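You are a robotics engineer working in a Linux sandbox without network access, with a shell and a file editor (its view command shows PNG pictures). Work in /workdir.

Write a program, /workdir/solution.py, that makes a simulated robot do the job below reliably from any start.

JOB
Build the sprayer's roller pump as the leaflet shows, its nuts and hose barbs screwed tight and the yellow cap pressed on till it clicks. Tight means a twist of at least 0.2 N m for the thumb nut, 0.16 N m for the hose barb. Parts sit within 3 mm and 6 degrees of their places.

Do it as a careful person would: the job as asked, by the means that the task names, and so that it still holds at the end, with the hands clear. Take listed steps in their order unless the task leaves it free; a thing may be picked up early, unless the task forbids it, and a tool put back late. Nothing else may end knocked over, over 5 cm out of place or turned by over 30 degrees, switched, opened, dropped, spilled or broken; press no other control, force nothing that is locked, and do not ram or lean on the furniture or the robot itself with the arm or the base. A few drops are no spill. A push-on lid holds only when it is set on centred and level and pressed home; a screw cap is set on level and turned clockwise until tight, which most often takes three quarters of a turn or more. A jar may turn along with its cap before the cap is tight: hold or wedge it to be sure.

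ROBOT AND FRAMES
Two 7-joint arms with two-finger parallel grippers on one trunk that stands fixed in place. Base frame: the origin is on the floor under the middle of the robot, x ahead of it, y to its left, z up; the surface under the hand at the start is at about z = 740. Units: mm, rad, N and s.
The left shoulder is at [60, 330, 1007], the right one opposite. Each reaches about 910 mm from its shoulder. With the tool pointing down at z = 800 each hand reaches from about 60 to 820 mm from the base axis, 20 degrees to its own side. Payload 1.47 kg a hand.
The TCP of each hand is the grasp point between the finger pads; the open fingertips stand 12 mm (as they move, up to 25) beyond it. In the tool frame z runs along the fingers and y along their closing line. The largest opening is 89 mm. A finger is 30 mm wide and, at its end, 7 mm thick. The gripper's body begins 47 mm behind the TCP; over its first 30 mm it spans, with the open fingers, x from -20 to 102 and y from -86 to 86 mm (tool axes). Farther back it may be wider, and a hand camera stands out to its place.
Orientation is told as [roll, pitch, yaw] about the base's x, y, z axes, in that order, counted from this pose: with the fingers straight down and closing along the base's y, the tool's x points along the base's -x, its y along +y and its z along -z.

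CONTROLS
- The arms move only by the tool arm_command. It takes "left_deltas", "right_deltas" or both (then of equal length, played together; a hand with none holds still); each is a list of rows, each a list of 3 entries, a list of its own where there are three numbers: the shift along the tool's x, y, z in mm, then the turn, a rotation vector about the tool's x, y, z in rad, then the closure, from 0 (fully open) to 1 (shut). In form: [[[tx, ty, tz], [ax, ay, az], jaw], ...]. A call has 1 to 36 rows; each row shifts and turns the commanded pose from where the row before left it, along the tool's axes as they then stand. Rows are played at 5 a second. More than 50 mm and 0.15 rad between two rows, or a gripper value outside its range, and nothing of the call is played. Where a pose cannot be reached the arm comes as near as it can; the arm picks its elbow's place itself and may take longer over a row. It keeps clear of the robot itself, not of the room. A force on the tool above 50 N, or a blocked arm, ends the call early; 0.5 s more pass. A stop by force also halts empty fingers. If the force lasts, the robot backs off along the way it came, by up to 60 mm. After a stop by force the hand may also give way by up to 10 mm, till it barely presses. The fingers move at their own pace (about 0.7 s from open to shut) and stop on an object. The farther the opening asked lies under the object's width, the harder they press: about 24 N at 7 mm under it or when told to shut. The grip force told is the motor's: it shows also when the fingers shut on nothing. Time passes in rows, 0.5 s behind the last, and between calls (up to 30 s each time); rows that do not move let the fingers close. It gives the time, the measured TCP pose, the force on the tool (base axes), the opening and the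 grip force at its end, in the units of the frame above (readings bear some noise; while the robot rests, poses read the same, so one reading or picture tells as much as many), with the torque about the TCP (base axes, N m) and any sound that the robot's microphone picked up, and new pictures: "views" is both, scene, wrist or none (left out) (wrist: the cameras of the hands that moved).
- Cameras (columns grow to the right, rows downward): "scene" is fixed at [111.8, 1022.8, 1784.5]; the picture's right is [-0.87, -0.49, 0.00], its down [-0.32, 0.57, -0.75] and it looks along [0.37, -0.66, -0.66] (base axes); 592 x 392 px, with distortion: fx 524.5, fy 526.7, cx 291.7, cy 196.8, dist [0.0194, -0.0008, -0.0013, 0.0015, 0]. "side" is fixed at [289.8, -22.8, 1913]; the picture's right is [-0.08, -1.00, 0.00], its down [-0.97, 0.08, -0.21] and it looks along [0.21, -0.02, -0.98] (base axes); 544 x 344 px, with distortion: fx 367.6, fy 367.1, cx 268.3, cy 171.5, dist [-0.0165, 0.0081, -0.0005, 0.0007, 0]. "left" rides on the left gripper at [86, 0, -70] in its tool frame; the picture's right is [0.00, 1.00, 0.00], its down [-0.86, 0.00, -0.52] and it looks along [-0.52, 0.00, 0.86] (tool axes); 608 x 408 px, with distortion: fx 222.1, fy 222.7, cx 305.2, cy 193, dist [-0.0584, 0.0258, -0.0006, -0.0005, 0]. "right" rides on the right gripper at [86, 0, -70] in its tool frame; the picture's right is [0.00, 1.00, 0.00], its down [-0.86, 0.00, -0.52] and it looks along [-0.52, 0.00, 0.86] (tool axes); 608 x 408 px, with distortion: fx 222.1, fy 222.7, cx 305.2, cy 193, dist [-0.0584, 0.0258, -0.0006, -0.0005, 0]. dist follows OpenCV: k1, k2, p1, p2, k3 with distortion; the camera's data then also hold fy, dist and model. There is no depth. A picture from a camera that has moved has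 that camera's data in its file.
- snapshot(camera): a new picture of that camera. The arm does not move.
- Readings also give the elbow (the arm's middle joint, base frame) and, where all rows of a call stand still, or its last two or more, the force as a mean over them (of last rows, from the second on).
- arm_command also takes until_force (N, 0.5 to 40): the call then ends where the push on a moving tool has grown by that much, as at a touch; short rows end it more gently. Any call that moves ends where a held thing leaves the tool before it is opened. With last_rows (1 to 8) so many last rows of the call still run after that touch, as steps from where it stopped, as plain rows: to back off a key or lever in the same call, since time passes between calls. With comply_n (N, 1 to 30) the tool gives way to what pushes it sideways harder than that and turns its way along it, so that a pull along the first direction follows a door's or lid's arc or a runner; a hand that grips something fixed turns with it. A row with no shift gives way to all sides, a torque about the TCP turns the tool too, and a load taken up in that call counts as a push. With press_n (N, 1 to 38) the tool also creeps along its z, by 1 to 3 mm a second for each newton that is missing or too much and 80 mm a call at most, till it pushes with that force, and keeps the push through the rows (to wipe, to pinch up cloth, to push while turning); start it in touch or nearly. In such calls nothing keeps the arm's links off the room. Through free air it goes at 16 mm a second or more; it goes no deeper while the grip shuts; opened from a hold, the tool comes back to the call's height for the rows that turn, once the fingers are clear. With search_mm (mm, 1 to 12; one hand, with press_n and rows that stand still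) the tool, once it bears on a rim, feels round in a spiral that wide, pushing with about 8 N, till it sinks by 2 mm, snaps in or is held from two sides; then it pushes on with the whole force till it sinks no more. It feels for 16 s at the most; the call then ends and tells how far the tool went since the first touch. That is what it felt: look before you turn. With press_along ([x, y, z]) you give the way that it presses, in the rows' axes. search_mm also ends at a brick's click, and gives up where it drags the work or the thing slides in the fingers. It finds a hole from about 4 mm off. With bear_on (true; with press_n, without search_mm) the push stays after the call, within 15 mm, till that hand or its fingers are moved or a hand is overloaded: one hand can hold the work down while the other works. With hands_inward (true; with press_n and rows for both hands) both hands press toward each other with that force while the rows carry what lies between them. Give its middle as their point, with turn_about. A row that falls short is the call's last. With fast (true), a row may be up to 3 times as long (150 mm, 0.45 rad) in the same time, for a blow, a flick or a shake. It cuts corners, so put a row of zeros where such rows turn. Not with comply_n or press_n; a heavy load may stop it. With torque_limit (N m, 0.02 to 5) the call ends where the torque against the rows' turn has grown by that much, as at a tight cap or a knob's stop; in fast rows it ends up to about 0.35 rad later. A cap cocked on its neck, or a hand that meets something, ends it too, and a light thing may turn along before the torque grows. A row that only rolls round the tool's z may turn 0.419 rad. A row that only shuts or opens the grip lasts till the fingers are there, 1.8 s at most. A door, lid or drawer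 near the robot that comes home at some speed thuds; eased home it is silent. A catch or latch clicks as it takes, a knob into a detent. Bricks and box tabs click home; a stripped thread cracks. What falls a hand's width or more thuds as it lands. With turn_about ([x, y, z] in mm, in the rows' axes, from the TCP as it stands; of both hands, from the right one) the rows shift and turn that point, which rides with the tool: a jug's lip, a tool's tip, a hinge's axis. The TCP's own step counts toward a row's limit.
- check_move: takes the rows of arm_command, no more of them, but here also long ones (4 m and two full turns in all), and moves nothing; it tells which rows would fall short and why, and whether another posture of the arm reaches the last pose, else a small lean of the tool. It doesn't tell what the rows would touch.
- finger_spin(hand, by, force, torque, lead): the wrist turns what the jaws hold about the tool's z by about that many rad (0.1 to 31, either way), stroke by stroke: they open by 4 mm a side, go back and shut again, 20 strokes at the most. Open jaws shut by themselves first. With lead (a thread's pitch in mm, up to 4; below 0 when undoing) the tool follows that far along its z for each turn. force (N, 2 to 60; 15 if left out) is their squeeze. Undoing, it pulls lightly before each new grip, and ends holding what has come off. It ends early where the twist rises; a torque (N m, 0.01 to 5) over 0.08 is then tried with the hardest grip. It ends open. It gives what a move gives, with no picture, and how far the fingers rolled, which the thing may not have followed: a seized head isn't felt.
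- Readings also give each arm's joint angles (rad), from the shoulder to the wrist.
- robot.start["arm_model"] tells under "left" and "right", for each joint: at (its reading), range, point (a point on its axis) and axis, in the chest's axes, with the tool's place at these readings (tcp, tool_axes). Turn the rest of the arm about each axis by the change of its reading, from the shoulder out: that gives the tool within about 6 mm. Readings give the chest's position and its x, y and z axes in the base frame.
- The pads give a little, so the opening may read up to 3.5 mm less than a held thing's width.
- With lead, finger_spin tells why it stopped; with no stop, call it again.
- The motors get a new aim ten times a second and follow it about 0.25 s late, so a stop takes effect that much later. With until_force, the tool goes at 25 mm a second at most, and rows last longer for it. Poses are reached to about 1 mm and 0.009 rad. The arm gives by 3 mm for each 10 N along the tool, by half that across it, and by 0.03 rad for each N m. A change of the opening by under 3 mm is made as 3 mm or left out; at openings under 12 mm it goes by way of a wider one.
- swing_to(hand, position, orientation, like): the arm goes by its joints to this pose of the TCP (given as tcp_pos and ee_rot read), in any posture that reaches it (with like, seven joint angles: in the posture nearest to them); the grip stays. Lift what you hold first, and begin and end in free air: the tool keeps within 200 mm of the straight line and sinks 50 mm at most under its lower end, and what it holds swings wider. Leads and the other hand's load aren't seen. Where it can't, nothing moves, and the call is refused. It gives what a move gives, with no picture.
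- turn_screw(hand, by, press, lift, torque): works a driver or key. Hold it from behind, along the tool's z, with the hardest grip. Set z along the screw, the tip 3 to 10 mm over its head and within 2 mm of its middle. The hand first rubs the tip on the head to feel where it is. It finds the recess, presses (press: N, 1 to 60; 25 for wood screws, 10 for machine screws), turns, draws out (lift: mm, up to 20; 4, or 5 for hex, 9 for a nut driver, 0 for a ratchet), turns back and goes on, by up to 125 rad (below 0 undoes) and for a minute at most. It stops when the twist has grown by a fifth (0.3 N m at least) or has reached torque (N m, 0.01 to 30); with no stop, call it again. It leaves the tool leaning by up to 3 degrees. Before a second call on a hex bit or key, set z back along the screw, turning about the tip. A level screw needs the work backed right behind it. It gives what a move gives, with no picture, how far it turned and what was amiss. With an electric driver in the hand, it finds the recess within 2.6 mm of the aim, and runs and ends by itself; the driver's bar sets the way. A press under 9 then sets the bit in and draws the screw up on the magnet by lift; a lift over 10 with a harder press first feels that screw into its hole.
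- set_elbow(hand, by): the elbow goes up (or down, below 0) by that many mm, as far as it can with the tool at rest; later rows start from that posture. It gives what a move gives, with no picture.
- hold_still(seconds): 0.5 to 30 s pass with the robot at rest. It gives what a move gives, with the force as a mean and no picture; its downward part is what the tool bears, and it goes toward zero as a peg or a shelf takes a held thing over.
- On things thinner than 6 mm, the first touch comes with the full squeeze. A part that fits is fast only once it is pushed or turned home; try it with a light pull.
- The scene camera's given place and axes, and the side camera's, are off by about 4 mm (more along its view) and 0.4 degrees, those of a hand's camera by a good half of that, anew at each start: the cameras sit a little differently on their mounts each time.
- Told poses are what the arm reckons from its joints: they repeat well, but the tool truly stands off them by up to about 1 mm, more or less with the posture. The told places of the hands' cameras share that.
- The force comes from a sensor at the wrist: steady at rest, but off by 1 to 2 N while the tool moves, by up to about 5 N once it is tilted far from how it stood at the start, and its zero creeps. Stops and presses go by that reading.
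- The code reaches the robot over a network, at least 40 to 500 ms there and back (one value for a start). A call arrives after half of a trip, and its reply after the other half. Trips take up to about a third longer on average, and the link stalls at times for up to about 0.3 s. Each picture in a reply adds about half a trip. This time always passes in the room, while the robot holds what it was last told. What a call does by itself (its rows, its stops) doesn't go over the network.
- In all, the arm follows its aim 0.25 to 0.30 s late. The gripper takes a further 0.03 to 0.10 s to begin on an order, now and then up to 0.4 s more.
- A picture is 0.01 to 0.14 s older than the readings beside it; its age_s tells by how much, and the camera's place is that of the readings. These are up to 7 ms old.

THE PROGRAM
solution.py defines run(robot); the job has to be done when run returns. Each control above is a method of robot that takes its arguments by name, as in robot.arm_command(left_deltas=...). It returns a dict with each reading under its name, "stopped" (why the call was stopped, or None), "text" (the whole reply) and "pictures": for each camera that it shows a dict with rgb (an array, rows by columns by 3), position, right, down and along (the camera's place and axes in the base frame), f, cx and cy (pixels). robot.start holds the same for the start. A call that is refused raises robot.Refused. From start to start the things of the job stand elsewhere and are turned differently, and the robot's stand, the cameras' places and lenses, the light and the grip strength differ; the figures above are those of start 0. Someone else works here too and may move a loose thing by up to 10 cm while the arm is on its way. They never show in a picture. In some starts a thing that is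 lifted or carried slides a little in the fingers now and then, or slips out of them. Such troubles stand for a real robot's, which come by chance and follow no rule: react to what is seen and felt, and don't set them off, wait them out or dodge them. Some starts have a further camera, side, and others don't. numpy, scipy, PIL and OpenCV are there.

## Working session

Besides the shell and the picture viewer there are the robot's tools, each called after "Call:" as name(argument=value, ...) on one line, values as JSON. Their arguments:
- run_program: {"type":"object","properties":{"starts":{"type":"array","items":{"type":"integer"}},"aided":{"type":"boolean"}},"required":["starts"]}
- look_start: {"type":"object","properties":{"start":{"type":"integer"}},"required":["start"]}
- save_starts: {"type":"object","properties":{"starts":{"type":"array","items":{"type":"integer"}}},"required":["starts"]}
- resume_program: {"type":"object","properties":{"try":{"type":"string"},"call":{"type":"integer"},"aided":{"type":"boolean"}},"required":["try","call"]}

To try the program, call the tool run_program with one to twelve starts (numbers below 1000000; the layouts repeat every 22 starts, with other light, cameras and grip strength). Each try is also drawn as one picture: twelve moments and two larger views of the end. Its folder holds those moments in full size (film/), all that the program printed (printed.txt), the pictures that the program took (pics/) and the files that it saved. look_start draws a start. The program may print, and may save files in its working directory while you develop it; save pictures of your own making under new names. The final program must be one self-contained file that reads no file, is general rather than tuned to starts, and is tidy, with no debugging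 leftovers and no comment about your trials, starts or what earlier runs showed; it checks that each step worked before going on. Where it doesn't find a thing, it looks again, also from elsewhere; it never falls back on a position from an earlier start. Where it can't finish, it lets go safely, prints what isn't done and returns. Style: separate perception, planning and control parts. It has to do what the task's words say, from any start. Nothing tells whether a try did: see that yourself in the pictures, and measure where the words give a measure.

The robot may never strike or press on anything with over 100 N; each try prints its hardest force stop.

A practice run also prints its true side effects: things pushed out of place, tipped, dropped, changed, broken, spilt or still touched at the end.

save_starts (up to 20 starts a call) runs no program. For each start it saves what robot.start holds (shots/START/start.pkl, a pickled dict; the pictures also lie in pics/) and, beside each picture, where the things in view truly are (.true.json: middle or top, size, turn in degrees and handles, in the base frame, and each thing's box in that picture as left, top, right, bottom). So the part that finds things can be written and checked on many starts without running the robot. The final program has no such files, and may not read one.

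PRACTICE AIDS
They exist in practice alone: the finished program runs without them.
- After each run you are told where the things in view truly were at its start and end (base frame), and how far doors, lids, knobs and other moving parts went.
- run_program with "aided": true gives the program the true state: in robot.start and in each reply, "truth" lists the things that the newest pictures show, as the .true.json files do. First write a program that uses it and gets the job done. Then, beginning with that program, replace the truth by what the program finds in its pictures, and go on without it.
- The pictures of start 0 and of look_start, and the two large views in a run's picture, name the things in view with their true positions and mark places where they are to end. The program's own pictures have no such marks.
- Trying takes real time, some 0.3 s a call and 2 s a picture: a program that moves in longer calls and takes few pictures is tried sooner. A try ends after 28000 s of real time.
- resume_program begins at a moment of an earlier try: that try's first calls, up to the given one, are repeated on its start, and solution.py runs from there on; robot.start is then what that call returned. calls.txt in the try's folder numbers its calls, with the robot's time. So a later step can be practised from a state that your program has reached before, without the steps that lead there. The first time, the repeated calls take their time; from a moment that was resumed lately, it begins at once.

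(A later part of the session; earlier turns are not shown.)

```bash
cd /workdir && cat src/20_view* src/25_world*
```

```text
# ======================================================================================================================
# Perception
# ======================================================================================================================

TABLE_COLOUR = np.array([92.0, 118.0, 102.0])
DOUBTFUL, LIKELY, SURE = 0.7, 0.98, 1.15
MOUNT_SPREAD = np.array([2.5, 2.5, 2.5, 0.005, 0.005, 0.005])

# Tests on a pixel's redness log(R/G), blueness log(B/G) and brightness (the table's is 1), after white balance.
COLOURS = {
    'table': lambda red, blue, light: red < -0.125,
    'pale': lambda red, blue, light: (abs(red) < 0.125) & (blue > -0.3) & (light > 0.78),
    'dark': lambda red, blue, light: (red > -0.125) & (red < 0.2) & (blue > -0.3) & (light < 0.82),
    'yellow': lambda red, blue, light: (red > -0.1) & (blue < -0.27) & (blue < -0.13 - 1.7 * red) & (light > 0.3),
    'wood': lambda red, blue, light: (red > 0.11) & (blue < -0.08) & (blue > -0.13 - 1.7 * red) & (light > 0.8),
    'brown': lambda red, blue, light: (red > 0.08) & (blue < 0.2 - 0.55 * red) & (light < 1.05),
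    'grey': lambda red, blue, light: abs(red) < 0.125,
    'shiny': lambda red, blue, light: (red > -0.1) & (blue > -0.15 - 0.9 * red) & (light > 0.7),
    'orange': lambda red, blue, light: red > 0.25,
    'red': lambda red, blue, light: (red > 0.5) & (blue > -0.3),
}


class Camera:
    """A hand's camera: its pose in the tool frame, and its last known colour balance."""

    def __init__(self, picture, tool):
        axes = np.column_stack([picture['right'], picture['down'], picture['along']])
        self.mount = inverse(tool) @ frame(picture['position'], Rotation.from_matrix(axes).as_matrix())
        self.gain = np.ones(3)

    def balance(self, rgb):
        """Sets the gains that give the table its known colour, if enough of it shows."""
        pixels = rgb[::2, ::2].reshape(-1, 3) + 1.0
        pixels = pixels[pixels[:, 1] > 35]
        green = np.log(pixels[:, 1] / pixels[:, 0]) + 0.5 * np.log(pixels[:, 1] / pixels[:, 2])
        greenest = np.sort(green)[-1000:].min(initial=1)
        if greenest > 0.15:
            self.gain = TABLE_COLOUR / np.median(pixels[green > greenest - 0.15], axis=0)


class View:
    """One picture of a hand's camera, rid of its distortion."""

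    def __init__(self, picture, camera, tool, width):
        self.camera, self.tool, self.width = camera, tool, width
        self.lens = np.array([[picture['f'], 0, picture['cx']], [0, picture['fy'], picture['cy']], [0, 0, 1]])
        self.size = picture['rgb'].shape[1::-1]
        camera.balance(picture['rgb'])
        source, _ = cv2.initUndistortRectifyMap(self.lens, np.asarray(picture['dist'], float), None, self.lens,
                                                self.size, cv2.CV_32FC2)
        image = cv2.remap((picture['rgb'] * camera.gain).astype(np.float32), source, None, cv2.INTER_CUBIC)
        self.image = cv2.GaussianBlur(image, (0, 0), 0.6)
        self.inside = ((source > 0) & (source < np.subtract(self.size, 1))).all(axis=2)
        self.remount()

    def remount(self):
        """Takes over the camera's place on its mount as now known."""
        self.pose = self.tool @ self.camera.mount
        self.eye = self.pose[:3, 3]
        self.matrix = self.lens @ inverse(self.pose)[:3]
        covered = (~self.inside).astype(np.uint8)
        for solid in gripper(round(self.width)).solids[:6]:
            pixels = self.project(apply(self.tool @ GRIPPER_IN_TOOL, solid.corners()))
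            cv2.fillConvexPoly(covered, cv2.convexHull(pixels.round().astype(np.int32)), 1)
        covered[int(0.86 * self.size[1]):] = 1
        covered[0] = covered[:, 0] = covered[:, -1] = 1
        self.clear = cv2.dilate(covered, np.ones((7, 7), np.uint8)) == 0
        self.masks = {}

    def project(self, points):
        seen = points @ self.matrix[:, :3].T + self.matrix[:, 3]
        return seen[..., :2] / np.maximum(seen[..., 2:], 1)

    def places(self, points):
        """Where points fall in the flattened picture; points outside it fall on its border."""
        u, v, w = self.matrix[:, :3] @ points.reshape(-1, 3).T + self.matrix[:, 3:]
        w = np.maximum(w, 1)
        columns = np.minimum(np.maximum(u / w + 0.5, 0), self.size[0] - 1).astype(np.int32)
        rows = np.minimum(np.maximum(v / w + 0.5, 0), self.size[1] - 1).astype(np.int32)
        return (rows * self.size[0] + columns).reshape(points.shape[:-1])

    def rays(self, pixels):
        flat = (np.asarray(pixels, float) - self.lens[:2, 2]) / np.diag(self.lens)[:2]
        return unit(np.concatenate([flat, np.ones_like(flat[..., :1])], axis=-1)) @ self.pose[:3, :3].T

    def at_height(self, pixels, z):
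        rays = self.rays(pixels)
        return self.eye + rays * (z - self.eye[2]) / np.minimum(rays[..., 2:], -0.05)

    def mask(self, colour):
        if colour not in self.masks:
            r, g, b = cv2.split(np.maximum(self.image, 0) + 2)
            self.masks[colour] = COLOURS[colour](np.log(r / g), np.log(b / g), g / TABLE_COLOUR[1]) & self.clear
        return self.masks[colour]

    def sees(self, points, others=()):
        """Which points show in the picture, covered neither by the gripper nor by other things."""
        seen = self.clear.take(self.places(points))
        for other in others:
            if seen.any():
                seen[seen] = ~other.hides(points[seen], self.eye)
        return seen

    def nearest_edges(self, pixels, normals, span):
        """Offsets (px) along the normals to the picture's nearest strong edges, and the strengths of these."""
        offsets = np.arange(-round(2 * span) - 2, round(2 * span) + 3) / 2
        profile = 0
        for side in (-1, 0, 1):
            line = (pixels + side * normals[:, ::-1] * [-1, 1])[:, None] + normals[:, None] * offsets[:, None]
            profile = profile + cv2.remap(self.image, line.astype(np.float32), None, cv2.INTER_CUBIC) / 3
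        slope = norm(profile[:, 2:] - profile[:, :-2])
        before, here, after = slope[:, :-2], slope[:, 1:-1], slope[:, 2:]
        offsets = offsets[2:-2]
        merit = np.where((here > before) & (here >= after), np.sqrt(here) * np.exp(-(offsets / span) ** 2 / 0.72), 0)
        best = np.arange(len(pixels)), merit.argmax(axis=1)
        bend = np.minimum(before[best] - 2 * here[best] + after[best], -1e-6)
        fine = np.clip(0.25 * (before[best] - after[best]) / bend, -0.5, 0.5)
        return offsets[best[1]] + fine, np.where(merit[best] > 0, here[best], 0)


def in_the_way(thing, others, eye):
    """The other things that come near the line of sight to a thing."""
    middle = thing.middle
    length = norm(eye - middle)
    toward = (eye - middle) / length
    near = []
    for other in others:
        away = other.middle - middle
        miss = norm(away - toward * np.clip(away @ toward, 0, length))
        if other is not thing and miss < other.kind.shape.reach + thing.kind.shape.reach:
            near.append(other)
    return near


def outline(thing, view, others):
    """The thing's edges that the view shows, as points and tangents."""
    eye = apply(inverse(thing.pose), view.eye)
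    points, tangents = thing.kind.shape.edges(eye)
    shown = view.sees(apply(thing.pose, points))
    shown[shown] = ~thing.kind.shape.hides(points[shown], eye)
    points, tangents = apply(thing.pose, points[shown]), tangents[shown] @ thing.pose[:3, :3].T
    shown = view.sees(points, in_the_way(thing, others, view.eye))
    return points[shown], tangents[shown]


def edge_equations(thing, view, points, tangents, span):
    """How far the picture's edges lie from the thing's, and how that changes as the thing or the camera moves."""
    pixels = view.project(points)
    along = unit(view.project(points + 0.1 * tangents) - pixels)
    normals = along[:, ::-1] * [1, -1]
    misses, strengths = view.nearest_edges(pixels, normals, span)
    pull = np.column_stack([np.sum((view.project(points + 0.1 * axis) - pixels) * normals, 1) / 0.1
                            for axis in (X, Y, Z)])
    by_thing = np.hstack([pull, np.cross(points - thing.middle, pull)])
    axes = view.pose[:3, :3]
    by_camera = -np.hstack([pull @ axes, np.cross(points - view.eye, pull) @ axes])
    return misses, np.clip((strengths - 4) / 14, 0, 1), by_thing, by_camera


def resting_spread(thing, place=6.0, height=0.4):
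    """How far a thing on a level top may be off, as a 6x6 covariance of shift and turn."""
    spread = np.diag([place ** 2, place ** 2, height ** 2, 0.003 ** 2, 0.003 ** 2, 0])
    standing = abs(thing.axis[2]) > 0.99
    if not standing or thing.kind.period:
        spread[5, 5] = 0.15 ** 2
    if not standing:
        tipping = unit(np.cross(Z, thing.axis))
        spread[3:, 3:] += 0.02 ** 2 * np.outer(tipping, tipping)
        if thing.kind is ROTOR:
            spread[3:, 3:] += 0.15 ** 2 * np.outer(thing.axis, thing.axis)
    return spread + 1e-8 * np.eye(6)


def fit(things, spread, views, others=(), spans=(5, 3.5, 2.5, 1.5, 1.5), camera=None):
    """Moves the things, and the camera on its mount if one is given, until their edges lie on the pictures' edges.

    spread is the covariance of the things' shifts and turns. Returns the share of the edges that are borne out.
    """
    size = 6 * len(things) + 6
    stiffness = np.linalg.inv(block_diag(spread, np.diag(MOUNT_SPREAD ** 2)))
    moved, borne_out = np.zeros(size), 0.0
    for span in spans:
        rows, misses, weights = [], [], []
        for (k, thing), view in itertools.product(enumerate(things), views):
            points, tangents = outline(thing, view, [*things, *others])
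            if len(points) > 3:
                zoom = max(1.0, view.lens[0, 0] / norm(thing.middle - view.eye)) if span > 2 else 1.0
                miss, weight, by_thing, by_camera = edge_equations(thing, view, points, tangents, span * zoom)
                row = np.zeros((len(points), size))
                row[:, 6 * k:6 * k + 6] = by_thing
                row[:, -6:] = by_camera * (view.camera is camera)
                rows.append(row / zoom), misses.append(miss / zoom), weights.append(weight)
        if not rows:
            return 0.0
        rows, misses, weights = np.vstack(rows), np.concatenate(misses), np.concatenate(weights)
        step = np.zeros(size)
        for _ in range(6):
            trust = weights / (1 + ((misses - rows @ step) / (0.25 * span)) ** 2)
            step = np.linalg.solve(rows.T @ (rows * trust[:, None]) + stiffness,
                                   rows.T @ (trust * misses) - stiffness @ moved)
        moved += step
        for thing, own in zip(things, step.reshape(-1, 6)):
            thing.pose = shifted(turned(thing.pose, own[3:], thing.middle), own[:3])
        if camera:
            camera.mount = camera.mount @ frame(step[-6:-3], turn(step[-3:]))
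            for view in views:
                view.remount()
        borne_out = float(np.mean(weights * (abs(misses - rows @ step) < 0.9)))
    return borne_out


def colour_share(colour, points, views, others=()):
    """For each point, the share of the views in which it shows in this colour."""
    hits, counts = 0.0, 0.0
    for view in views:
        places = view.places(points)
        seen = view.sees(points[0], others)[None] if others else view.clear.take(places)
        hits, counts = hits + (seen & view.mask(colour).take(places)), counts + seen
    return (hits + 0.005) / (counts + 0.01)


def likeness(kind, poses, views, others=()):
    """How well poses agree with the pictures' colours, 1 at best. A single pose may have others in front of it."""
    score = 1.0
    for colour, points, weight in kind.spots:
        points = points @ poses[:, :3, :3].transpose(0, 2, 1) + poses[:, None, :3, 3]
        share = colour_share(colour, points, views, others)
        score = score - abs(weight) * (1 - share if weight > 0 else share ** 3).mean(axis=1)
    return score


def examine(thing, views, others, place=6.0):
    """Fits a resting thing to the views. Returns a score of how well its edges and colours are borne out."""
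    edges = fit([thing], resting_spread(thing, place), views, others)
    tall = [other for other in others if other.kind.height > 50]
    return edges + likeness(thing.kind, thing.pose[None], views, tall)[0]


def bright_disc(centre, radius, view, others):
    """The middle of a bright level disc within a few mm of a point; None if too little of its rim shows."""
    spokes = ring(1, 0, 36)
    spokes = spokes[view.sees(centre + (radius + 1) * spokes + 2 * Z, others)]
    if len(spokes) < 24:
        return None
    centres = centre + np.array([(x, y, 0) for x, y in itertools.product(np.linspace(-4.5, 4.5, 37), repeat=2)])
    inner, outer = (cv2.remap(view.image[..., 1], view.project(centres[:, None] + r * spokes).astype(np.float32), None,
                              cv2.INTER_LINEAR) for r in (radius - 0.6, radius + 0.6))
    return centres[(inner - outer).mean(axis=1).argmax()]


def best_views(point, views, others, count=5):
    """The views that show a point from nearest and steepest."""
    around = point + np.vstack([ring(8, 0, 4), [[0, 0, 0]]])
    clear = [view for view in views if view.sees(around, others).sum() >= 4]
    return sorted(clear, key=lambda view: norm(view.eye - point) / unit(view.eye - point)[2] ** 2)[:count]


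def blobs(colour, view, least, most):
    """The middles of patches of a colour that would cover between least and most square mm of the table."""
    mask = cv2.morphologyEx(view.mask(colour).astype(np.uint8), cv2.MORPH_OPEN, np.ones((2, 2), np.uint8))
    if colour == 'red':
        mask = cv2.morphologyEx(mask, cv2.MORPH_CLOSE, np.ones((31, 31), np.uint8))
    _, _, stats, middles = cv2.connectedComponentsWithStats(mask)
    for area, pixel in zip(stats[1:, cv2.CC_STAT_AREA], middles[1:]):
        if area > 15:
            a, b, c = view.at_height(pixel + np.array([[0, 0], [1, 0], [0, 1]]), TABLE + 15)
            if least < area * norm(np.cross(b - a, c - a)) < most:
                yield pixel


def levels_under(point, fixtures):
    """The heights at which something may rest near a point."""
    levels = [TABLE]
    for fixture in fixtures:
        if fixture.distance(np.array([[point[0], point[1], TABLE + 1]]))[0] < 20:
            levels += [TABLE + level for level in fixture.kind.levels]
    return levels


def guess_rest(kind, rotations, level, view, pixel, views):
    """The resting thing of a kind, near a pixel's line of sight, that agrees best with the views; and its likeness."""
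    poses = []
    for rotation in rotations:
        middle = rotation @ kind.spots[0][1].mean(axis=0)
        lift = level - (kind.shape.corners @ rotation[2]).min()
        poses.append(frame(view.at_height(pixel, lift + middle[2]) - middle, rotation))
    poses = np.array(poses)
    for stage, step in enumerate(np.geomspace(max(6, kind.shape.reach / 5), 1.5, 3 + int(kind.shape.reach / 50))):
        poses = np.repeat(poses, 9, axis=0)
        poses[:, :2, 3] += np.tile(list(itertools.product((-step, 0, step), repeat=2)), (len(poses) // 9, 1))
        scores = likeness(kind, poses, views)
        poses = poses[np.argsort(-scores)[:max(60 >> stage, 8)]]
    return Thing(kind, poses[0]), float(scores.max())


def overlap(thing, others):
    inner = apply(thing.pose, thing.kind.spots[0][1])
    return any(np.mean(other.distance(inner) < -1.5) > 0.1 for other in others)


def borne(thing, others):
    """Whether the table or another thing lies right under the thing's lowest points."""
    corners = thing.corners
    lowest = corners[corners[:, 2] < corners[:, 2].min() + 1]
    return lowest[0, 2] < TABLE + 2 or any(other.distance(lowest.mean(axis=0)) < 3 for other in others)


def on_bench(point):
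    return 230 < point[0] < 1000 and abs(point[1]) < 900


def detect(kinds, views, known, wanted=on_bench, enough=None):
    """Finds resting things of some kinds that share a colour. Returns them with their scores, the surest first."""
    colour, reach = kinds[0].colour, max(kind.shape.reach for kind in kinds)
    seeds = [(view, pixel) for view in views for pixel in blobs(colour, view, 0.15 * reach ** 2, 4 * reach ** 2)]
    seeds.sort(key=lambda seed: seed[0].rays(seed[1])[2])
    found, tried = [], []
    for view, pixel in seeds:
        spot = view.at_height(pixel, TABLE + 20)
        if not wanted(spot) or sum(norm(spot - other) < 0.5 * reach for other in tried) > 1:
            continue
        others = known + [thing for _, thing in found]
        if any(other.hides(spot[None] - 10 * unit(view.eye - spot), view.eye)[0]
               for other in others if other.kind.colour == colour or other.kind.height > 30):
            continue
        tried.append(spot)
        close = best_views(spot, views, known) or [view]
        guesses = [guess_rest(kind, rotations, level, view, pixel, close[:4])
                   for kind in kinds for rotations in kind.rests() for level in levels_under(spot, known)]
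        guesses = [(thing, score) for thing, score in guesses if borne(thing, known) and not overlap(thing, others)]
        candidates = []
        for thing, score in guesses:
            if score > max(0.2, max(score for _, score in guesses) - 0.2):
                candidates.append((examine(thing, close, others), thing))
        if candidates and max(score for score, _ in candidates) > DOUBTFUL:
            found.append(max(candidates, key=lambda pair: pair[0]))
        if sum(score > SURE for score, _ in found) == (enough or sum(kind.count for kind in kinds)):
            break
    return sorted(found, key=lambda pair: -pair[0])


class Bench:
    """The table top as far as the views show it, with the leaflet and whatever else stands about on it."""

    PITCH, CORNER = 5.0, np.array([150.0, -950.0, TABLE])

    def __init__(self, views):
        self.cells = self.grid(190, 400) + self.CORNER
        bare = np.any([view.mask('table').take(view.places(self.cells)) for view in views], axis=0)
        labels, _ = ndimage.label(ndimage.binary_opening(bare, iterations=2))
        top = self.cells[labels == 1 + np.bincount(labels.ravel(), minlength=2)[1:].argmax()]
        self.top = Prism(cv2.convexHull(top[:, :2].astype(np.float32))[:, 0], -1e4, 1e4)
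        self.covered = ~bare & (self.top.distance(self.cells) < 0)

    def grid(self, *counts):
        return np.moveaxis(np.indices((*counts, 1)), 0, -1)[:, :, 0] * self.PITCH

    def holds(self, points, margin=10):
        return self.top.distance(np.asarray(points)) < -margin

    def leaflet(self):
        """The leaflet is known by its foot edge, with covered table behind it and bare table before and beside it."""
        half, finds = LEAFLET_WIDTH / 2 - self.PITCH, []
        for yaw in np.radians(np.arange(-45, 46)):
            local = (self.grid(101, 101) - [50 * self.PITCH, 50 * self.PITCH, 0]) @ turn(Z * yaw)
            under = box(0, 40, -half, half, -1, 1).distance(local) < 0
            around = (box(-25, 40, -half - 25, half + 25, -1, 1).distance(local) < 0) & ~under
            scores = cv2.filter2D(self.covered.astype(np.float32), -1, under / under.sum() - around / around.sum())
            finds.append((scores.max(), yaw, self.cells.reshape(-1, 3)[scores.argmax()]))
        score, yaw, place = max(finds, key=lambda find: find[0])
        return [Thing(TENT, frame(place - 2 * heading(yaw), turn(Z * yaw)) @ LEAFLET_STANDING)] * int(score > 0.6)

    def clutter(self, known):
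        """Columns over the wider patches of covered table that no known thing explains."""
        unexplained = self.covered.copy()
        for thing in known:
            shadow = Prism(cv2.convexHull(thing.corners[:, :2].astype(np.float32))[:, 0], -1e4, 1e4)
            unexplained[unexplained] = shadow.distance(self.cells[unexplained]) > (90 if thing.kind is TENT else 15)
        labels, count = ndimage.label(ndimage.binary_opening(unexplained, np.ones((9, 9))))
        plans = [cv2.convexHull(self.cells[labels == 1 + k, :2].astype(np.float32))[:, 0] for k in range(count)]
        return [Thing(Kind('clutter', 1, Shape([Prism(plan, 0, 200)]), 'pale'), frame(TABLE * Z)) for plan in plans]


class World:
    """What is known of the bench: the pump, the parts in it, the loose parts, and the things to keep clear of."""

    def __init__(self, pump):
        self.pump, self.bench = pump, None
        self.fixtures, self.seated, self.loose, self.doubtful = [], [], [], []

    @property
    def things(self):
        return [self.pump, *self.seated, *self.fixtures, *self.loose]

    @property
    def rotor(self):
        return next(thing for thing in self.seated if thing.kind is ROTOR)

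    def besides(self, *things):
        return [other for other in self.things if other not in things]

    def lacking(self, kind):
        return kind.count - sum(thing.kind is kind for thing in self.things)

    def open_ground(self, point):
        return self.bench.holds(point) and all(fixture.distance(point) > 3 for fixture in self.fixtures
                                               if not fixture.kind.levels)

    def add_found(self, kinds, views, into):
        """Looks for things of some kinds in the views and adds as many as are lacking."""
        for _, group in itertools.groupby(kinds, key=lambda kind: kind.colour if kind is not PLATE else None):
            group = [kind for kind in group if self.lacking(kind)]
            if group:
                for score, thing in detect(group, views, self.things, self.open_ground, sum(map(self.lacking, group))):
                    (into if score > LIKELY and self.lacking(thing.kind) else self.doubtful).append(thing)

    def map_bench(self, views):
        """Finds everything on the bench that is not yet in the pump."""
        self.bench = Bench(views)
        self.fixtures, self.loose, self.doubtful = self.bench.leaflet(), [], []
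        self.add_found((ROLLER_RACK, ROTOR_BLOCK), views, self.fixtures)
        self.add_found(PARTS, views, self.loose)
        self.fixtures += self.bench.clutter(self.things)

    def confirm(self, thing, views):
        """Fits a loose part to close views. Returns whether it is in its place."""
        edges = fit([thing], resting_spread(thing, 3.0), views, self.besides(thing))
        bare = colour_share('table', apply(thing.pose, thing.kind.spots[0][1])[None], views).mean()
        return edges > 0.4 and bare < 0.2

    def end_face_share(self, thing, views):
        """How much of a sunken part's end face shows in its colour; what is hidden counts half."""
        colour, radius = END_FACES[thing.kind]
        points = apply(thing.pose, ring(radius, thing.kind.height, 24))
        return colour_share(colour, points[None], views, self.besides(thing)).mean()

    def locate_rollers(self, views):
        """Finds where each seated roller stands in its slot."""
        offsets = {thing: [] for thing in self.seated if thing.kind is ROLLER}
        for view in views:
            self.locate_pump([view])
            for roller, seen in offsets.items():
                top = bright_disc(apply(roller.pose, ROLLER.height * Z), 8.2, view, [self.pump, self.rotor])
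                seen += [] if top is None else [top - self.rotor.middle]
        for roller, seen in offsets.items():
            if seen:
                roller.pose[:2, 3] = (self.rotor.middle + np.median(seen, axis=0))[:2]

    def locate_pump(self, views, others=()):
        """Fits the pump and the parts in it to the views, as one piece but for the rotor's turn and a little play."""
        things = [self.pump] + [thing for thing in self.seated if thing.kind in (ROTOR, PLATE)]
        spread = np.kron(np.ones((len(things),) * 2), np.diag([2.0, 2.0, 1.5, 0, 0, 0]) ** 2)
        play = {PUMP: (0.01, 0.002), ROTOR: (0.15, 0.1), PLATE: (0.3, 0.01)}
        spread += block_diag(*[np.diag([shift, shift, 0.05, 0.001, 0.001, spin]) ** 2
                               for shift, spin in (play[thing.kind] for thing in things)])
        before = self.pump.pose
        borne_out = fit(things, spread, views, [*self.besides(*things), *others], spans=(3, 2.5, 1.5, 1.5))
        for thing in self.seated:
            if thing not in things:
                thing.pose = self.pump.pose @ inverse(before) @ thing.pose
        return borne_out
```

```bash
cd /workdir && cat src/30_plan*
```

```text
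# ======================================================================================================================
# Planning
# ======================================================================================================================

FACINGS = np.arange(24) * np.pi / 12
HALF_FINGER = 15.3


@dataclass(frozen=True)
class Grip:
    """The stretch of a part that the fingers take: its width, its ends, and how far along it the tips go."""
    width: float
    low: float
    high: float
    depth: float
    on_shoulder: bool = False


GRIPS = {ROTOR: Grip(15, 61.6, 111, 31, True), ROLLER: Grip(19, 0, 44, 14), PLATE: Grip(47.2, 8, 24, 14, True),
         NUT: Grip(25.4, 11, 23, 11), SEAL: Grip(34.6, 0, 8, 6.5), BEARING: Grip(35, 0, 11, 8),
         BARB: Grip(18.8, 24.6, 52, 24, True), CAP: Grip(24.4, 0, 21.5, 13.5)}


@dataclass(frozen=True)
class Thread:
    """How far a part advances in one turn, and the twist (N m) that makes it tight."""
    lead: float
    tight: float


THREADS = {NUT: Thread(1.25, 0.2), BARB: Thread(2.0, 0.16)}


@dataclass(frozen=True)
class Seat:
    """A part's place in the pump, with heights over the pump's base.

    The part's base is at height when seated, at entry when it begins to go in, and at release when the fingers have
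    brought it in as far as a push can. rim is the height of what surrounds a part that sinks in.
    """
    kind: Kind
    index: int
    height: float
    entry: float
    release: float
    rim: float = 0.0

    @property
    def top(self):
        """Where fingertips come to rest on the seated part or its rim."""
        return max(self.height + self.kind.height, self.rim)

    def pose(self, world):
        pump = world.pump.pose
        if self.kind is ROLLER:
            rotor = world.rotor.pose
            slot = heading(azimuth(rotor[:3, 0]) + 2 * np.pi * self.index / SLOTS)
            widest = BORE_RADIUS - GRIPS[ROLLER].width / 2 + slot @ pump[:3, :2] @ BORE_CENTRE
            place = rotor[:3, 3] + slot * min((SLOT_RADIUS - 0.5 + widest) / 2, SLOT_RADIUS + 0.4)
        else:
            place = apply(pump, {NUT: STUDS, BARB: PORTS}.get(self.kind, np.zeros((1, 3)))[self.index])
        return frame([*place[:2], pump[2, 3] + self.height], turn(Z * azimuth(pump[:3, 0])))


SHAFT_TOP = FLOOR - STUB + ROTOR.height
POCKET, POCKET_RIM = FACE + POCKET_FLOOR, FACE + BOSS_TOP

# The leaflet's steps, in its order.
SEATS = [Seat(kind, index, *heights) for kind, *heights in (
    (ROTOR, FLOOR - STUB, FACE - STUB, FLOOR - STUB),
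    (ROLLER, FLOOR, FACE, FLOOR + GRIPS[ROLLER].depth + 2.5, FACE),
    (PLATE, FACE, SHAFT_TOP, FACE),
    (NUT, FACE + PLATE_THICKNESS, STUD_TOP, STUD_TOP - 7),
    (SEAL, POCKET, SHAFT_TOP, POCKET_RIM, POCKET_RIM),
    (BEARING, POCKET + SEAL.height, SHAFT_TOP, POCKET_RIM - 2, POCKET_RIM),
    (BARB, PORT_TOP - THREAD_LENGTH, PORT_TOP, PORT_TOP - 5.5),
    (CAP, SHAFT_TOP - 16, SHAFT_TOP, SHAFT_TOP - 15)) for index in range(kind.count)]


@dataclass
class Grasp:
    """A way to take a part: the tool's pose, the part's width once held, its span as it lies, the opening for it."""
    tool: np.ndarray
    width: float
    span: float
    opening: float = 0.0
    cost: float = 0.0

    @property
    def neat(self):
        return self.span == self.width


@dataclass
class Plan:
    """One hand takes a part and lets go of it with the tool at release: in a seat, or else on the table."""
    hand: str
    thing: Thing
    grasp: Grasp
    release: np.ndarray
    cost: float
    seat: Seat = None

    @property
    def goal(self):
        """The part's pose when it is let go."""
        return self.release @ inverse(self.grasp.tool) @ self.thing.pose


def tool_pose(position, facing, lean=0.0):
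    """The tool pointing down with its camera toward facing; a lean above 0 raises the camera."""
    return frame(position, turn(Z * (facing + np.pi)) @ turn(Y * lean) @ TOOL_DOWN)


def upright(tool, position):
    """The tool at a position, turned the shortest way to point straight down."""
    return frame(position, turn_onto(tool[:3, 2], -Z) @ tool[:3, :3])


def nearest_to(points, thing, within):
    near = points[norm(points - thing.middle) < thing.kind.shape.reach + within]
    return float(thing.distance(near).min()) if len(near) else within


def room(tool, opening, obstacles, load=None, balls=None, enough=25.0):
    """How much nearer the gripper, its load and the arm could safely come to the table or an obstacle."""
    fingers, rest = (apply(tool, points) for points in gripper_skin(round(opening)))
    groups = [(fingers, 1.0), (rest, 5.0)]
    groups += [] if load is None else [(apply(tool, load), 1.0)]
    groups += [] if balls is None else [(balls, 60.0)]
    least = min([enough, rest[:, 2].min() - TABLE - 6] + ([] if balls is None else [balls[:, 2].min() - TABLE - 70]))
    for obstacle in obstacles:
        if norm(obstacle.middle - tool[:3, 3]) < obstacle.kind.shape.reach + 420:
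            least = min(least, *(nearest_to(points, obstacle, enough + gap) - gap for points, gap in groups))
    return least


def room_from_above(tool, opening, obstacles, balls):
    """The room that there is on the way straight down to a pose."""
    least = room(tool, opening, obstacles, balls=balls)
    for rise in (15, 35):
        if least > 0:
            least = min(least, room(shifted(tool, rise * Z), opening, obstacles))
    return least


def crowding(least_room):
    return 6 / (least_room + 1.5)


def side_grasp(thing, facing, lean, aside=0.0):
    """The fingers close across the part's axis, which lies so far aside from their middle."""
    grip, tool = GRIPS[thing.kind], tool_pose((0, 0, 0), facing, lean)
    along, across = tool[:3, 2] @ thing.axis, norm(np.cross(tool[:3, 2], thing.axis))
    place = grip.high - grip.depth if along < 0 else grip.low + grip.depth
    if grip.on_shoulder:
        back = HALF_FINGER * across if along < 0 else HALF_FINGER * (1 + along) / max(across, 0.1)
        place = max(grip.high - grip.depth, grip.low + 1 + back)
    lying = abs(thing.axis[2]) < 0.5
    tip = apply(thing.pose, place * Z) + 5 * lying * tool[:3, 2]
    short = max(0.0, thing.corners[:, 2].min() + 1.5 + HALF_FINGER * abs(np.sin(lean)) - tip[2])
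    if lean > 0 and not lying:
        slide = min(short / np.sin(lean), 10.0)
        tip, short = tip + slide * tool[:3, 0], short - slide * np.sin(lean)
    tool[:3, 3] = tip + short * Z - fingertip(grip.width) * tool[:3, 2] + aside * tool[:3, 0]
    return Grasp(tool, grip.width, grip.width, cost=2 * abs(lean) + abs(aside) / 9) if place < grip.high + 4 else None


def neat_grasps(thing):
    """Grasps that hold a part in a known way."""
    tilt, toward = tilt_of(thing.pose), azimuth(thing.axis)
    if np.sin(tilt) < 0.07:
        leans = np.radians((0, 12, 24, 33, 42) if tilt < 1 else (0, 30, 45))
        found = [side_grasp(thing, facing, lean) for facing in FACINGS for lean in leans]
    elif tilt < 0.7:
        found = [side_grasp(thing, toward + flip, sign * tilt + more)
                 for flip, sign in ((np.pi, 1), (0, -1)) for more in (0, 0.3, 0.6)]
    else:
        found = [side_grasp(thing, toward + flip, lean)
                 for flip in (0, np.pi) for lean in np.radians((-34, -30, -25, 0, 15, 30, 42))]
    return [grasp for grasp in found if grasp]


def rough_grasp(thing, tool, spot):
    """The fingers close round a spot on a lying part's axis, and the part swivels into line between them."""
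    slant = abs(tool[:3, 1] @ thing.axis)
    width = GRIPS[thing.kind].width if slant < 0.7 else thing.kind.height
    tool = frame(apply(thing.pose, spot * Z) + (4 - fingertip(width)) * tool[:3, 2], tool[:3, :3])
    skin = apply(inverse(tool) @ thing.pose, thing.kind.skin)
    between = skin[abs(skin[:, 0]) < HALF_FINGER + 2.5, 1]
    if 0.7 < slant < 0.95 or len(between) < 0.15 * len(skin):
        return None
    tool = tool @ frame(Y * (between.min() + between.max()) / 2)
    span = np.ptp(between)
    low = min(apply(tool, gripper_skin(round(gap))[0])[:, 2].min() for gap in (width, span + 7))
    sunk = max(0.0, thing.corners[:, 2].min() + 1.2 - low)
    off_centre = abs(apply(inverse(tool), thing.middle)[0])
    cost = 2 + 2 * tilt_of(tool @ frame(rotation=TOOL_DOWN)) + 3 * min(slant, 1 - slant) + off_centre / 15
    return Grasp(shifted(tool, sunk * Z), width, span, cost=cost) if sunk < 3 else None


def awkward_grasps(thing):
    """More grasps, for a part that lies in a narrow place or far off. They only serve to move it."""
    if abs(thing.axis[2]) > 0.5:
        found = [side_grasp(thing, facing, lean, aside) for facing in np.append(FACINGS, FACINGS + np.pi / 24)
                 for lean, aside in [(0, -9), (0, 9), (0.3, -9), (0.3, 9), (0.5, 0), (0.75, 0), (0.88, 0), (1, 0)]
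                 if tilt_of(thing.pose) < 0.07]
    else:
        tools = [tool_pose((0, 0, 0), azimuth(thing.axis) + facing, lean) @ frame(rotation=turn(X * roll))
                 for facing in FACINGS for lean in (-0.3, 0, 0.3, 0.55, 0.8, 1) for roll in (-0.33, 0, 0.33)]
        found = [rough_grasp(thing, tool, spot) for tool in tools for spot in np.linspace(-4, thing.kind.height + 4, 5)]
    return [grasp for grasp in found if grasp]


class Planner:
    """Chooses hands, grasps, places and ways."""

    def __init__(self, world, arms):
        self.world, self.arms = world, arms
        self.shunned = []

    def shun(self, plan):
        """Makes other plans preferred to one that has failed."""
        self.shunned += [(plan.hand, plan.grasp.tool), (plan.hand, plan.release)]

    def reachable(self, hand, tools, rise):
        """For tool poses: the postures, which of them serve with room above, and what they cost."""
        tools = np.array(tools)
        angles, fine = self.arms[hand].solve(np.concatenate([tools, frame(rise * Z) @ tools]))
        angles, fine = angles[:len(tools)], fine.reshape(2, -1).all(axis=0)
        strain = 2 * np.maximum(0, 1 - angles[:, 3]) + 2 * np.maximum(0, 0.3 - angles[:, 5])
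        for tried in (tool for other, tool in self.shunned if other == hand):
            strain += 1.5 * ((norm(tools[:, :3, 3] - tried[:3, 3]) < 25) & (tools[:, :3, 0] @ tried[:3, 0] > 0.9))
        return angles, fine, strain + 0.15 * abs(angles[:, 6]) + 0.2 * abs(angles[:, 4])

    def free_grasps(self, hand, thing, grasps):
        """Those of the grasps that the hand can make, the best first."""
        if not grasps:
            return
        angles, fine, strain = self.reachable(hand, [grasp.tool for grasp in grasps], 40)
        costs = strain + [grasp.cost for grasp in grasps]
        obstacles, waiting = self.world.besides(thing), []
        for k in sorted(np.flatnonzero(fine), key=lambda k: costs[k]):
            while waiting and waiting[0].cost < costs[k] + crowding(25):
                yield waiting.pop(0)
            grasp, balls = grasps[k], self.arms[hand].balls(angles[k])[0]
            for gap, extra in ((7, 0), (3.5, 0.8)):
                opening = min(grasp.span + 2 * gap, 88)
                least = room_from_above(grasp.tool, opening, obstacles, balls)
                if least > 0:
                    waiting.append(replace(grasp, opening=opening, cost=costs[k] + extra + crowding(least)))
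                if least > 4:
                    break
            waiting.sort(key=lambda free: free.cost)
        yield from waiting

    def best_release(self, hand, thing, grasp, goals, costs, gap, rise):
        """The best of the tool poses that bring the part to one of the goals: cost and index, or None."""
        tools = np.array(goals) @ inverse(thing.pose) @ grasp.tool
        angles, fine, strain = self.reachable(hand, tools, rise)
        costs = strain + costs + 0.1 * abs(angles[:, 6] - self.arms[hand].solve(grasp.tool)[0][0, 6])
        obstacles, best = self.world.besides(thing), None
        for k in sorted(np.flatnonzero(fine), key=lambda k: costs[k])[:60]:
            if best and best[0] < costs[k] + crowding(8):
                break
            balls = self.arms[hand].balls(angles[k])[0]
            least = room_from_above(shifted(tools[k], 3 * Z), grasp.width + 2 * gap, obstacles, balls)
            if least > 0 and (not best or costs[k] + crowding(least) < best[0]):
                best = costs[k] + crowding(least), k, tools[k]
        return best

    def seat_release(self, hand, thing, grasp, seat):
        period = thing.kind.period if thing.kind is not BARB else 0
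        spins = np.arange(0, 2 * np.pi - 0.01, period) if period else FACINGS
        above = shifted(seat.pose(self.world), (seat.release - seat.height) * Z)
        goals = [turned(above, Z * spin) for spin in spins]
        return self.best_release(hand, thing, grasp, goals, 0, 3.5, seat.entry - seat.release + 10)

    def serves(self, hand, seat):
        """Whether the hand could put a part into the seat."""
        thing = Thing(seat.kind, seat.pose(self.world))
        facing = azimuth(thing.middle - self.arms[hand].shoulder)
        return self.seat_release(hand, thing, side_grasp(thing, facing, 0), seat) is not None

    def into_seat(self, hand, thing, seats):
        """A plan that takes the part along its axis and puts it straight into one of the seats."""
        grasps = [grasp for grasp in neat_grasps(thing) if grasp.tool[:3, 2] @ thing.axis < -0.995]
        for grasp in itertools.islice(self.free_grasps(hand, thing, grasps), 5):
            for seat in seats:
                best = self.seat_release(hand, thing, grasp, seat)
                if best:
                    return Plan(hand, thing, grasp, best[2], grasp.cost + best[0], seat)
        return None

    def free_spots(self, thing, hands):
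        """Places on the table, clear of everything else, that one of the hands reaches with ease; the nearest first."""
        spots = np.array([(x, y, TABLE) for x in range(320, 720, 35) for y in range(-520, 700, 35)])
        spots = spots[self.world.bench.holds(spots, 70)]
        away = np.array([norm((spots - self.arms[hand].shoulder)[:, :2]) for hand in hands])
        spots = spots[((away > 360) & (away < 640)).any(axis=0)]
        gaps = np.min([other.distance(spots + 10 * Z) for other in self.world.besides(thing)], axis=0)
        gaps -= thing.kind.shape.reach
        costs = (norm(spots - thing.middle) + 0.5 * norm(spots - self.world.pump.middle)) / 300 + 30 / (gaps.clip(1) + 5)
        order = [k for k in np.argsort(costs) if gaps[k] > 20]
        return spots[order], costs[order]

    def table_releases(self, hand, thing, grasp, takers, standing):
        """Plans that set a grasped part down within the takers' reach: standing, or else lying, each turned anew."""
        spots, costs = self.free_spots(thing, takers)
        near = np.flatnonzero(norm((spots - self.arms[hand].shoulder)[:, :2]) < 680)[:30:3]
        rotation = set_down(thing, grasp, standing)
        if rotation is None or not len(near):
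            return
        base = -rotation @ thing.kind.shape.middle * [1, 1, 0] - (thing.kind.shape.corners @ rotation[2]).min() * Z
        goals = [frame(spots[k], turn(Z * yaw)) @ frame(base, rotation) for k in near for yaw in FACINGS]
        extra = np.repeat(costs[near], len(FACINGS))
        for _ in range(1 if standing else 12):
            best = self.best_release(hand, thing, grasp, goals, extra, 6, 60)
            if not best:
                break
            yield Plan(hand, thing, grasp, best[2], grasp.cost + best[0] + 3)
            extra[best[1] % len(FACINGS)::len(FACINGS)] += 5

    def onto_table(self, hand, thing, grasps, takers, standing):
        """Plans that take a part with one of the grasps and set it down within the takers' reach."""
        grasps = [grasp for grasp in grasps if set_down(thing, grasp, standing) is not None]
        for grasp in itertools.islice(self.free_grasps(hand, thing, grasps), 6):
            yield from self.table_releases(hand, thing, grasp, takers, standing)

    def put_away(self, hand, thing, grasp):
        """A plan that sets a held part down anywhere, or None."""
        plans = (self.table_releases(hand, thing, grasp, [hand], standing) for standing in (True, False))
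        return next(itertools.chain.from_iterable(plans), None)

    def plan(self, things, seats, last_hand):
        """The next move that brings one of the parts nearer to one of the seats, or None."""
        hands = sorted(self.arms, key=lambda hand: hand != last_hand)
        served = {hand: list(itertools.islice((seat for seat in seats if self.serves(hand, seat)), 2))
                  for hand in hands}
        takers = [hand for hand in hands if served[hand]]
        for hand in hands:
            nearest = sorted(things, key=lambda thing: norm(thing.middle - self.arms[hand].shoulder))
            plans = (self.into_seat(hand, thing, served[hand]) for thing in nearest if served[hand])
            if plan := next((plan for plan in plans if plan), None):
                return plan
        for grasps_of, thing in itertools.product((neat_grasps, awkward_grasps), things if takers else []):
            if plan := self.bring_nearer(thing, grasps_of(thing), hands, takers):
                return plan
        for thing in things if takers else []:
            if plan := self.clear_around(thing, hands):
                return plan
        return None

    def clear_around(self, thing, hands):
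        """A plan that takes the nearest loose neighbour away from a part."""
        gaps = {other: other.distance(thing.middle) for other in self.world.loose if other is not thing}
        for other in sorted((other for other in gaps if gaps[other] < 90), key=gaps.get):
            if plan := self.bring_nearer(other, neat_grasps(other) + awkward_grasps(other), hands, hands):
                return plan
        return None

    def bring_nearer(self, thing, grasps, hands, takers):
        """A plan that stands the part within the takers' reach, or lays it where it can be stood up."""
        neat = [grasp for grasp in grasps if grasp.neat]
        plans = [plan for hand in hands if (plan := next(self.onto_table(hand, thing, neat, takers, True), None))]
        if plans:
            return min(plans, key=lambda plan: plan.cost)
        for hand in hands:
            for plan in self.onto_table(hand, thing, grasps, hands, False):
                if self.can_stand(thing, plan, takers):
                    return plan
        return None

    def can_stand(self, thing, plan, takers):
        """Whether the part can be stood up from where the plan leaves it."""
        pose, thing.pose = thing.pose, plan.goal
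        possible = any(next(self.onto_table(hand, thing, neat_grasps(thing), takers, True), None) for hand in self.arms)
        thing.pose = pose
        return possible

    def roller_push(self, roller):
        """The hand and tool pose that set a long edge of the shut fingertips across the outer half of a roller's top."""
        outward = unit((roller.middle - self.world.rotor.middle) * [1, 1, 0])
        edge = apply(roller.pose, ROLLER.height * Z) + 4.5 * outward
        tools = [turned(tool_pose(edge - 7 * outward + fingertip(0) * Z, azimuth(outward) + side * np.pi / 2),
                        0.1 * np.cross(Z, outward), edge) for side in (-1, 1)]
        choices = []
        for hand in self.arms:
            _, fine, strain = self.reachable(hand, tools, 60)
            choices += [(cost, hand, tool) for cost, tool in zip(strain + 10 * ~fine, tools)]
        return min(choices, key=lambda choice: choice[0])[1:]

    def lookout(self, hand, thing, preferred=None):
        """A tool pose from which the hand's camera has the clearest view of a thing; the preferred one if it serves."""
        arm, others = self.arms[hand], self.world.besides(thing)
        points = apply(thing.pose, thing.kind.spots[0][1])
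        bearing = azimuth(thing.middle - arm.shoulder)
        choices = [] if preferred is None else [preferred]
        choices += [tool_pose(thing.middle + height * Z, bearing + facing)
                    for height in (110, 160) for facing in sorted(wrap(FACINGS[::2]), key=abs)]
        best = -np.inf, None
        for tool in map(arm.within_reach, choices):
            eye = apply(tool, CAMERA_IN_TOOL)
            hidden = np.any([other.hides(points, eye) for other in others], axis=0).mean()
            merit = 1 - hidden + min(0.0, room(tool, 50, [thing, *others]))
            if merit > 0.8:
                return tool
            best = max(best, (merit, tool), key=lambda pair: pair[0])
        return best[1]

    def way(self, hand, start, angles, goal, opening, load):
        """Poses to pass through, straight up from the start first and straight down to the goal last."""
        arm, obstacles = self.arms[hand], self.world.things
        skin = np.vstack([gripper_skin(round(opening))[0]] + ([] if load is None else [load]))
        best = -np.inf, None
        for pull, floor in itertools.product((0, 130), TABLE + np.array([65, 90, 120, 155, 200])):
            ends = [arm.within_reach(shifted(pose, max(0, floor - apply(pose, skin)[:, 2].min()) * Z))
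                    for pose in (start, goal)]
            postures = list(arm.solve(ends)[0])
            if ends[0][2, 3] < start[2, 3] + 1:
                ends[0], postures[0] = start, angles
            if pull:
                middle = arm.forward(np.mean(postures, axis=0)[None])[0][0]
                ends.insert(1, shifted(middle, pull * unit((arm.shoulder - middle[:3, 3]) * [1, 1, 0])))
                posture, fine = arm.solve(ends[1])
                if not fine[0]:
                    continue
                postures.insert(1, posture[0])
            path = np.vstack([np.linspace(a, b, 4 + int(12 * abs(b - a)[:4].max() + 3 * abs(b - a)[4:].max()))
                              for a, b in zip(postures, postures[1:])])
            tools = arm.forward(path)[0]
            rooms = [min(room(tool, opening, obstacles, load, balls), apply(tool, skin)[:, 2].min() - TABLE - 10)
                     for tool, balls in zip(tools, arm.balls(path))]
            merit = min(rooms) - min(22, rooms[0] - 2, rooms[-1] - 2) if min(rooms) > 8 else min(rooms) - 22
            if merit >= 0:
                return ends
            best = max(best, (merit, ends), key=lambda pair: pair[0])
        return best[1]


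def set_down(thing, grasp, standing):
    """The part's rotation, standing or else lying, after a turn about the fingers' closing line; None if there is none."""
    closing, rotation = grasp.tool[:3, 1], thing.pose[:3, :3]
    if abs(closing @ thing.axis) > 0.5:
        return None if standing else rotation
    if standing:
        flipped = thing.kind.two_ended and grasp.tool[:3, 2] @ thing.axis > 0
        change = turn_onto(thing.axis, -Z if flipped else Z)
    elif thing.axis[2] < -0.7:
        change = turn_onto(thing.axis, -unit(grasp.tool[:3, 2] * [1, 1, 0] + 1e-6 * X))
    else:
        change = np.eye(3) if thing.axis[2] < 0.5 else None
    if change is None:
        return None
    pointing, camera = change @ grasp.tool[:3, 2], change @ grasp.tool[:3, 0]
    return change @ rotation if pointing[2] < -0.4 and camera[2] > -0.58 else None
```

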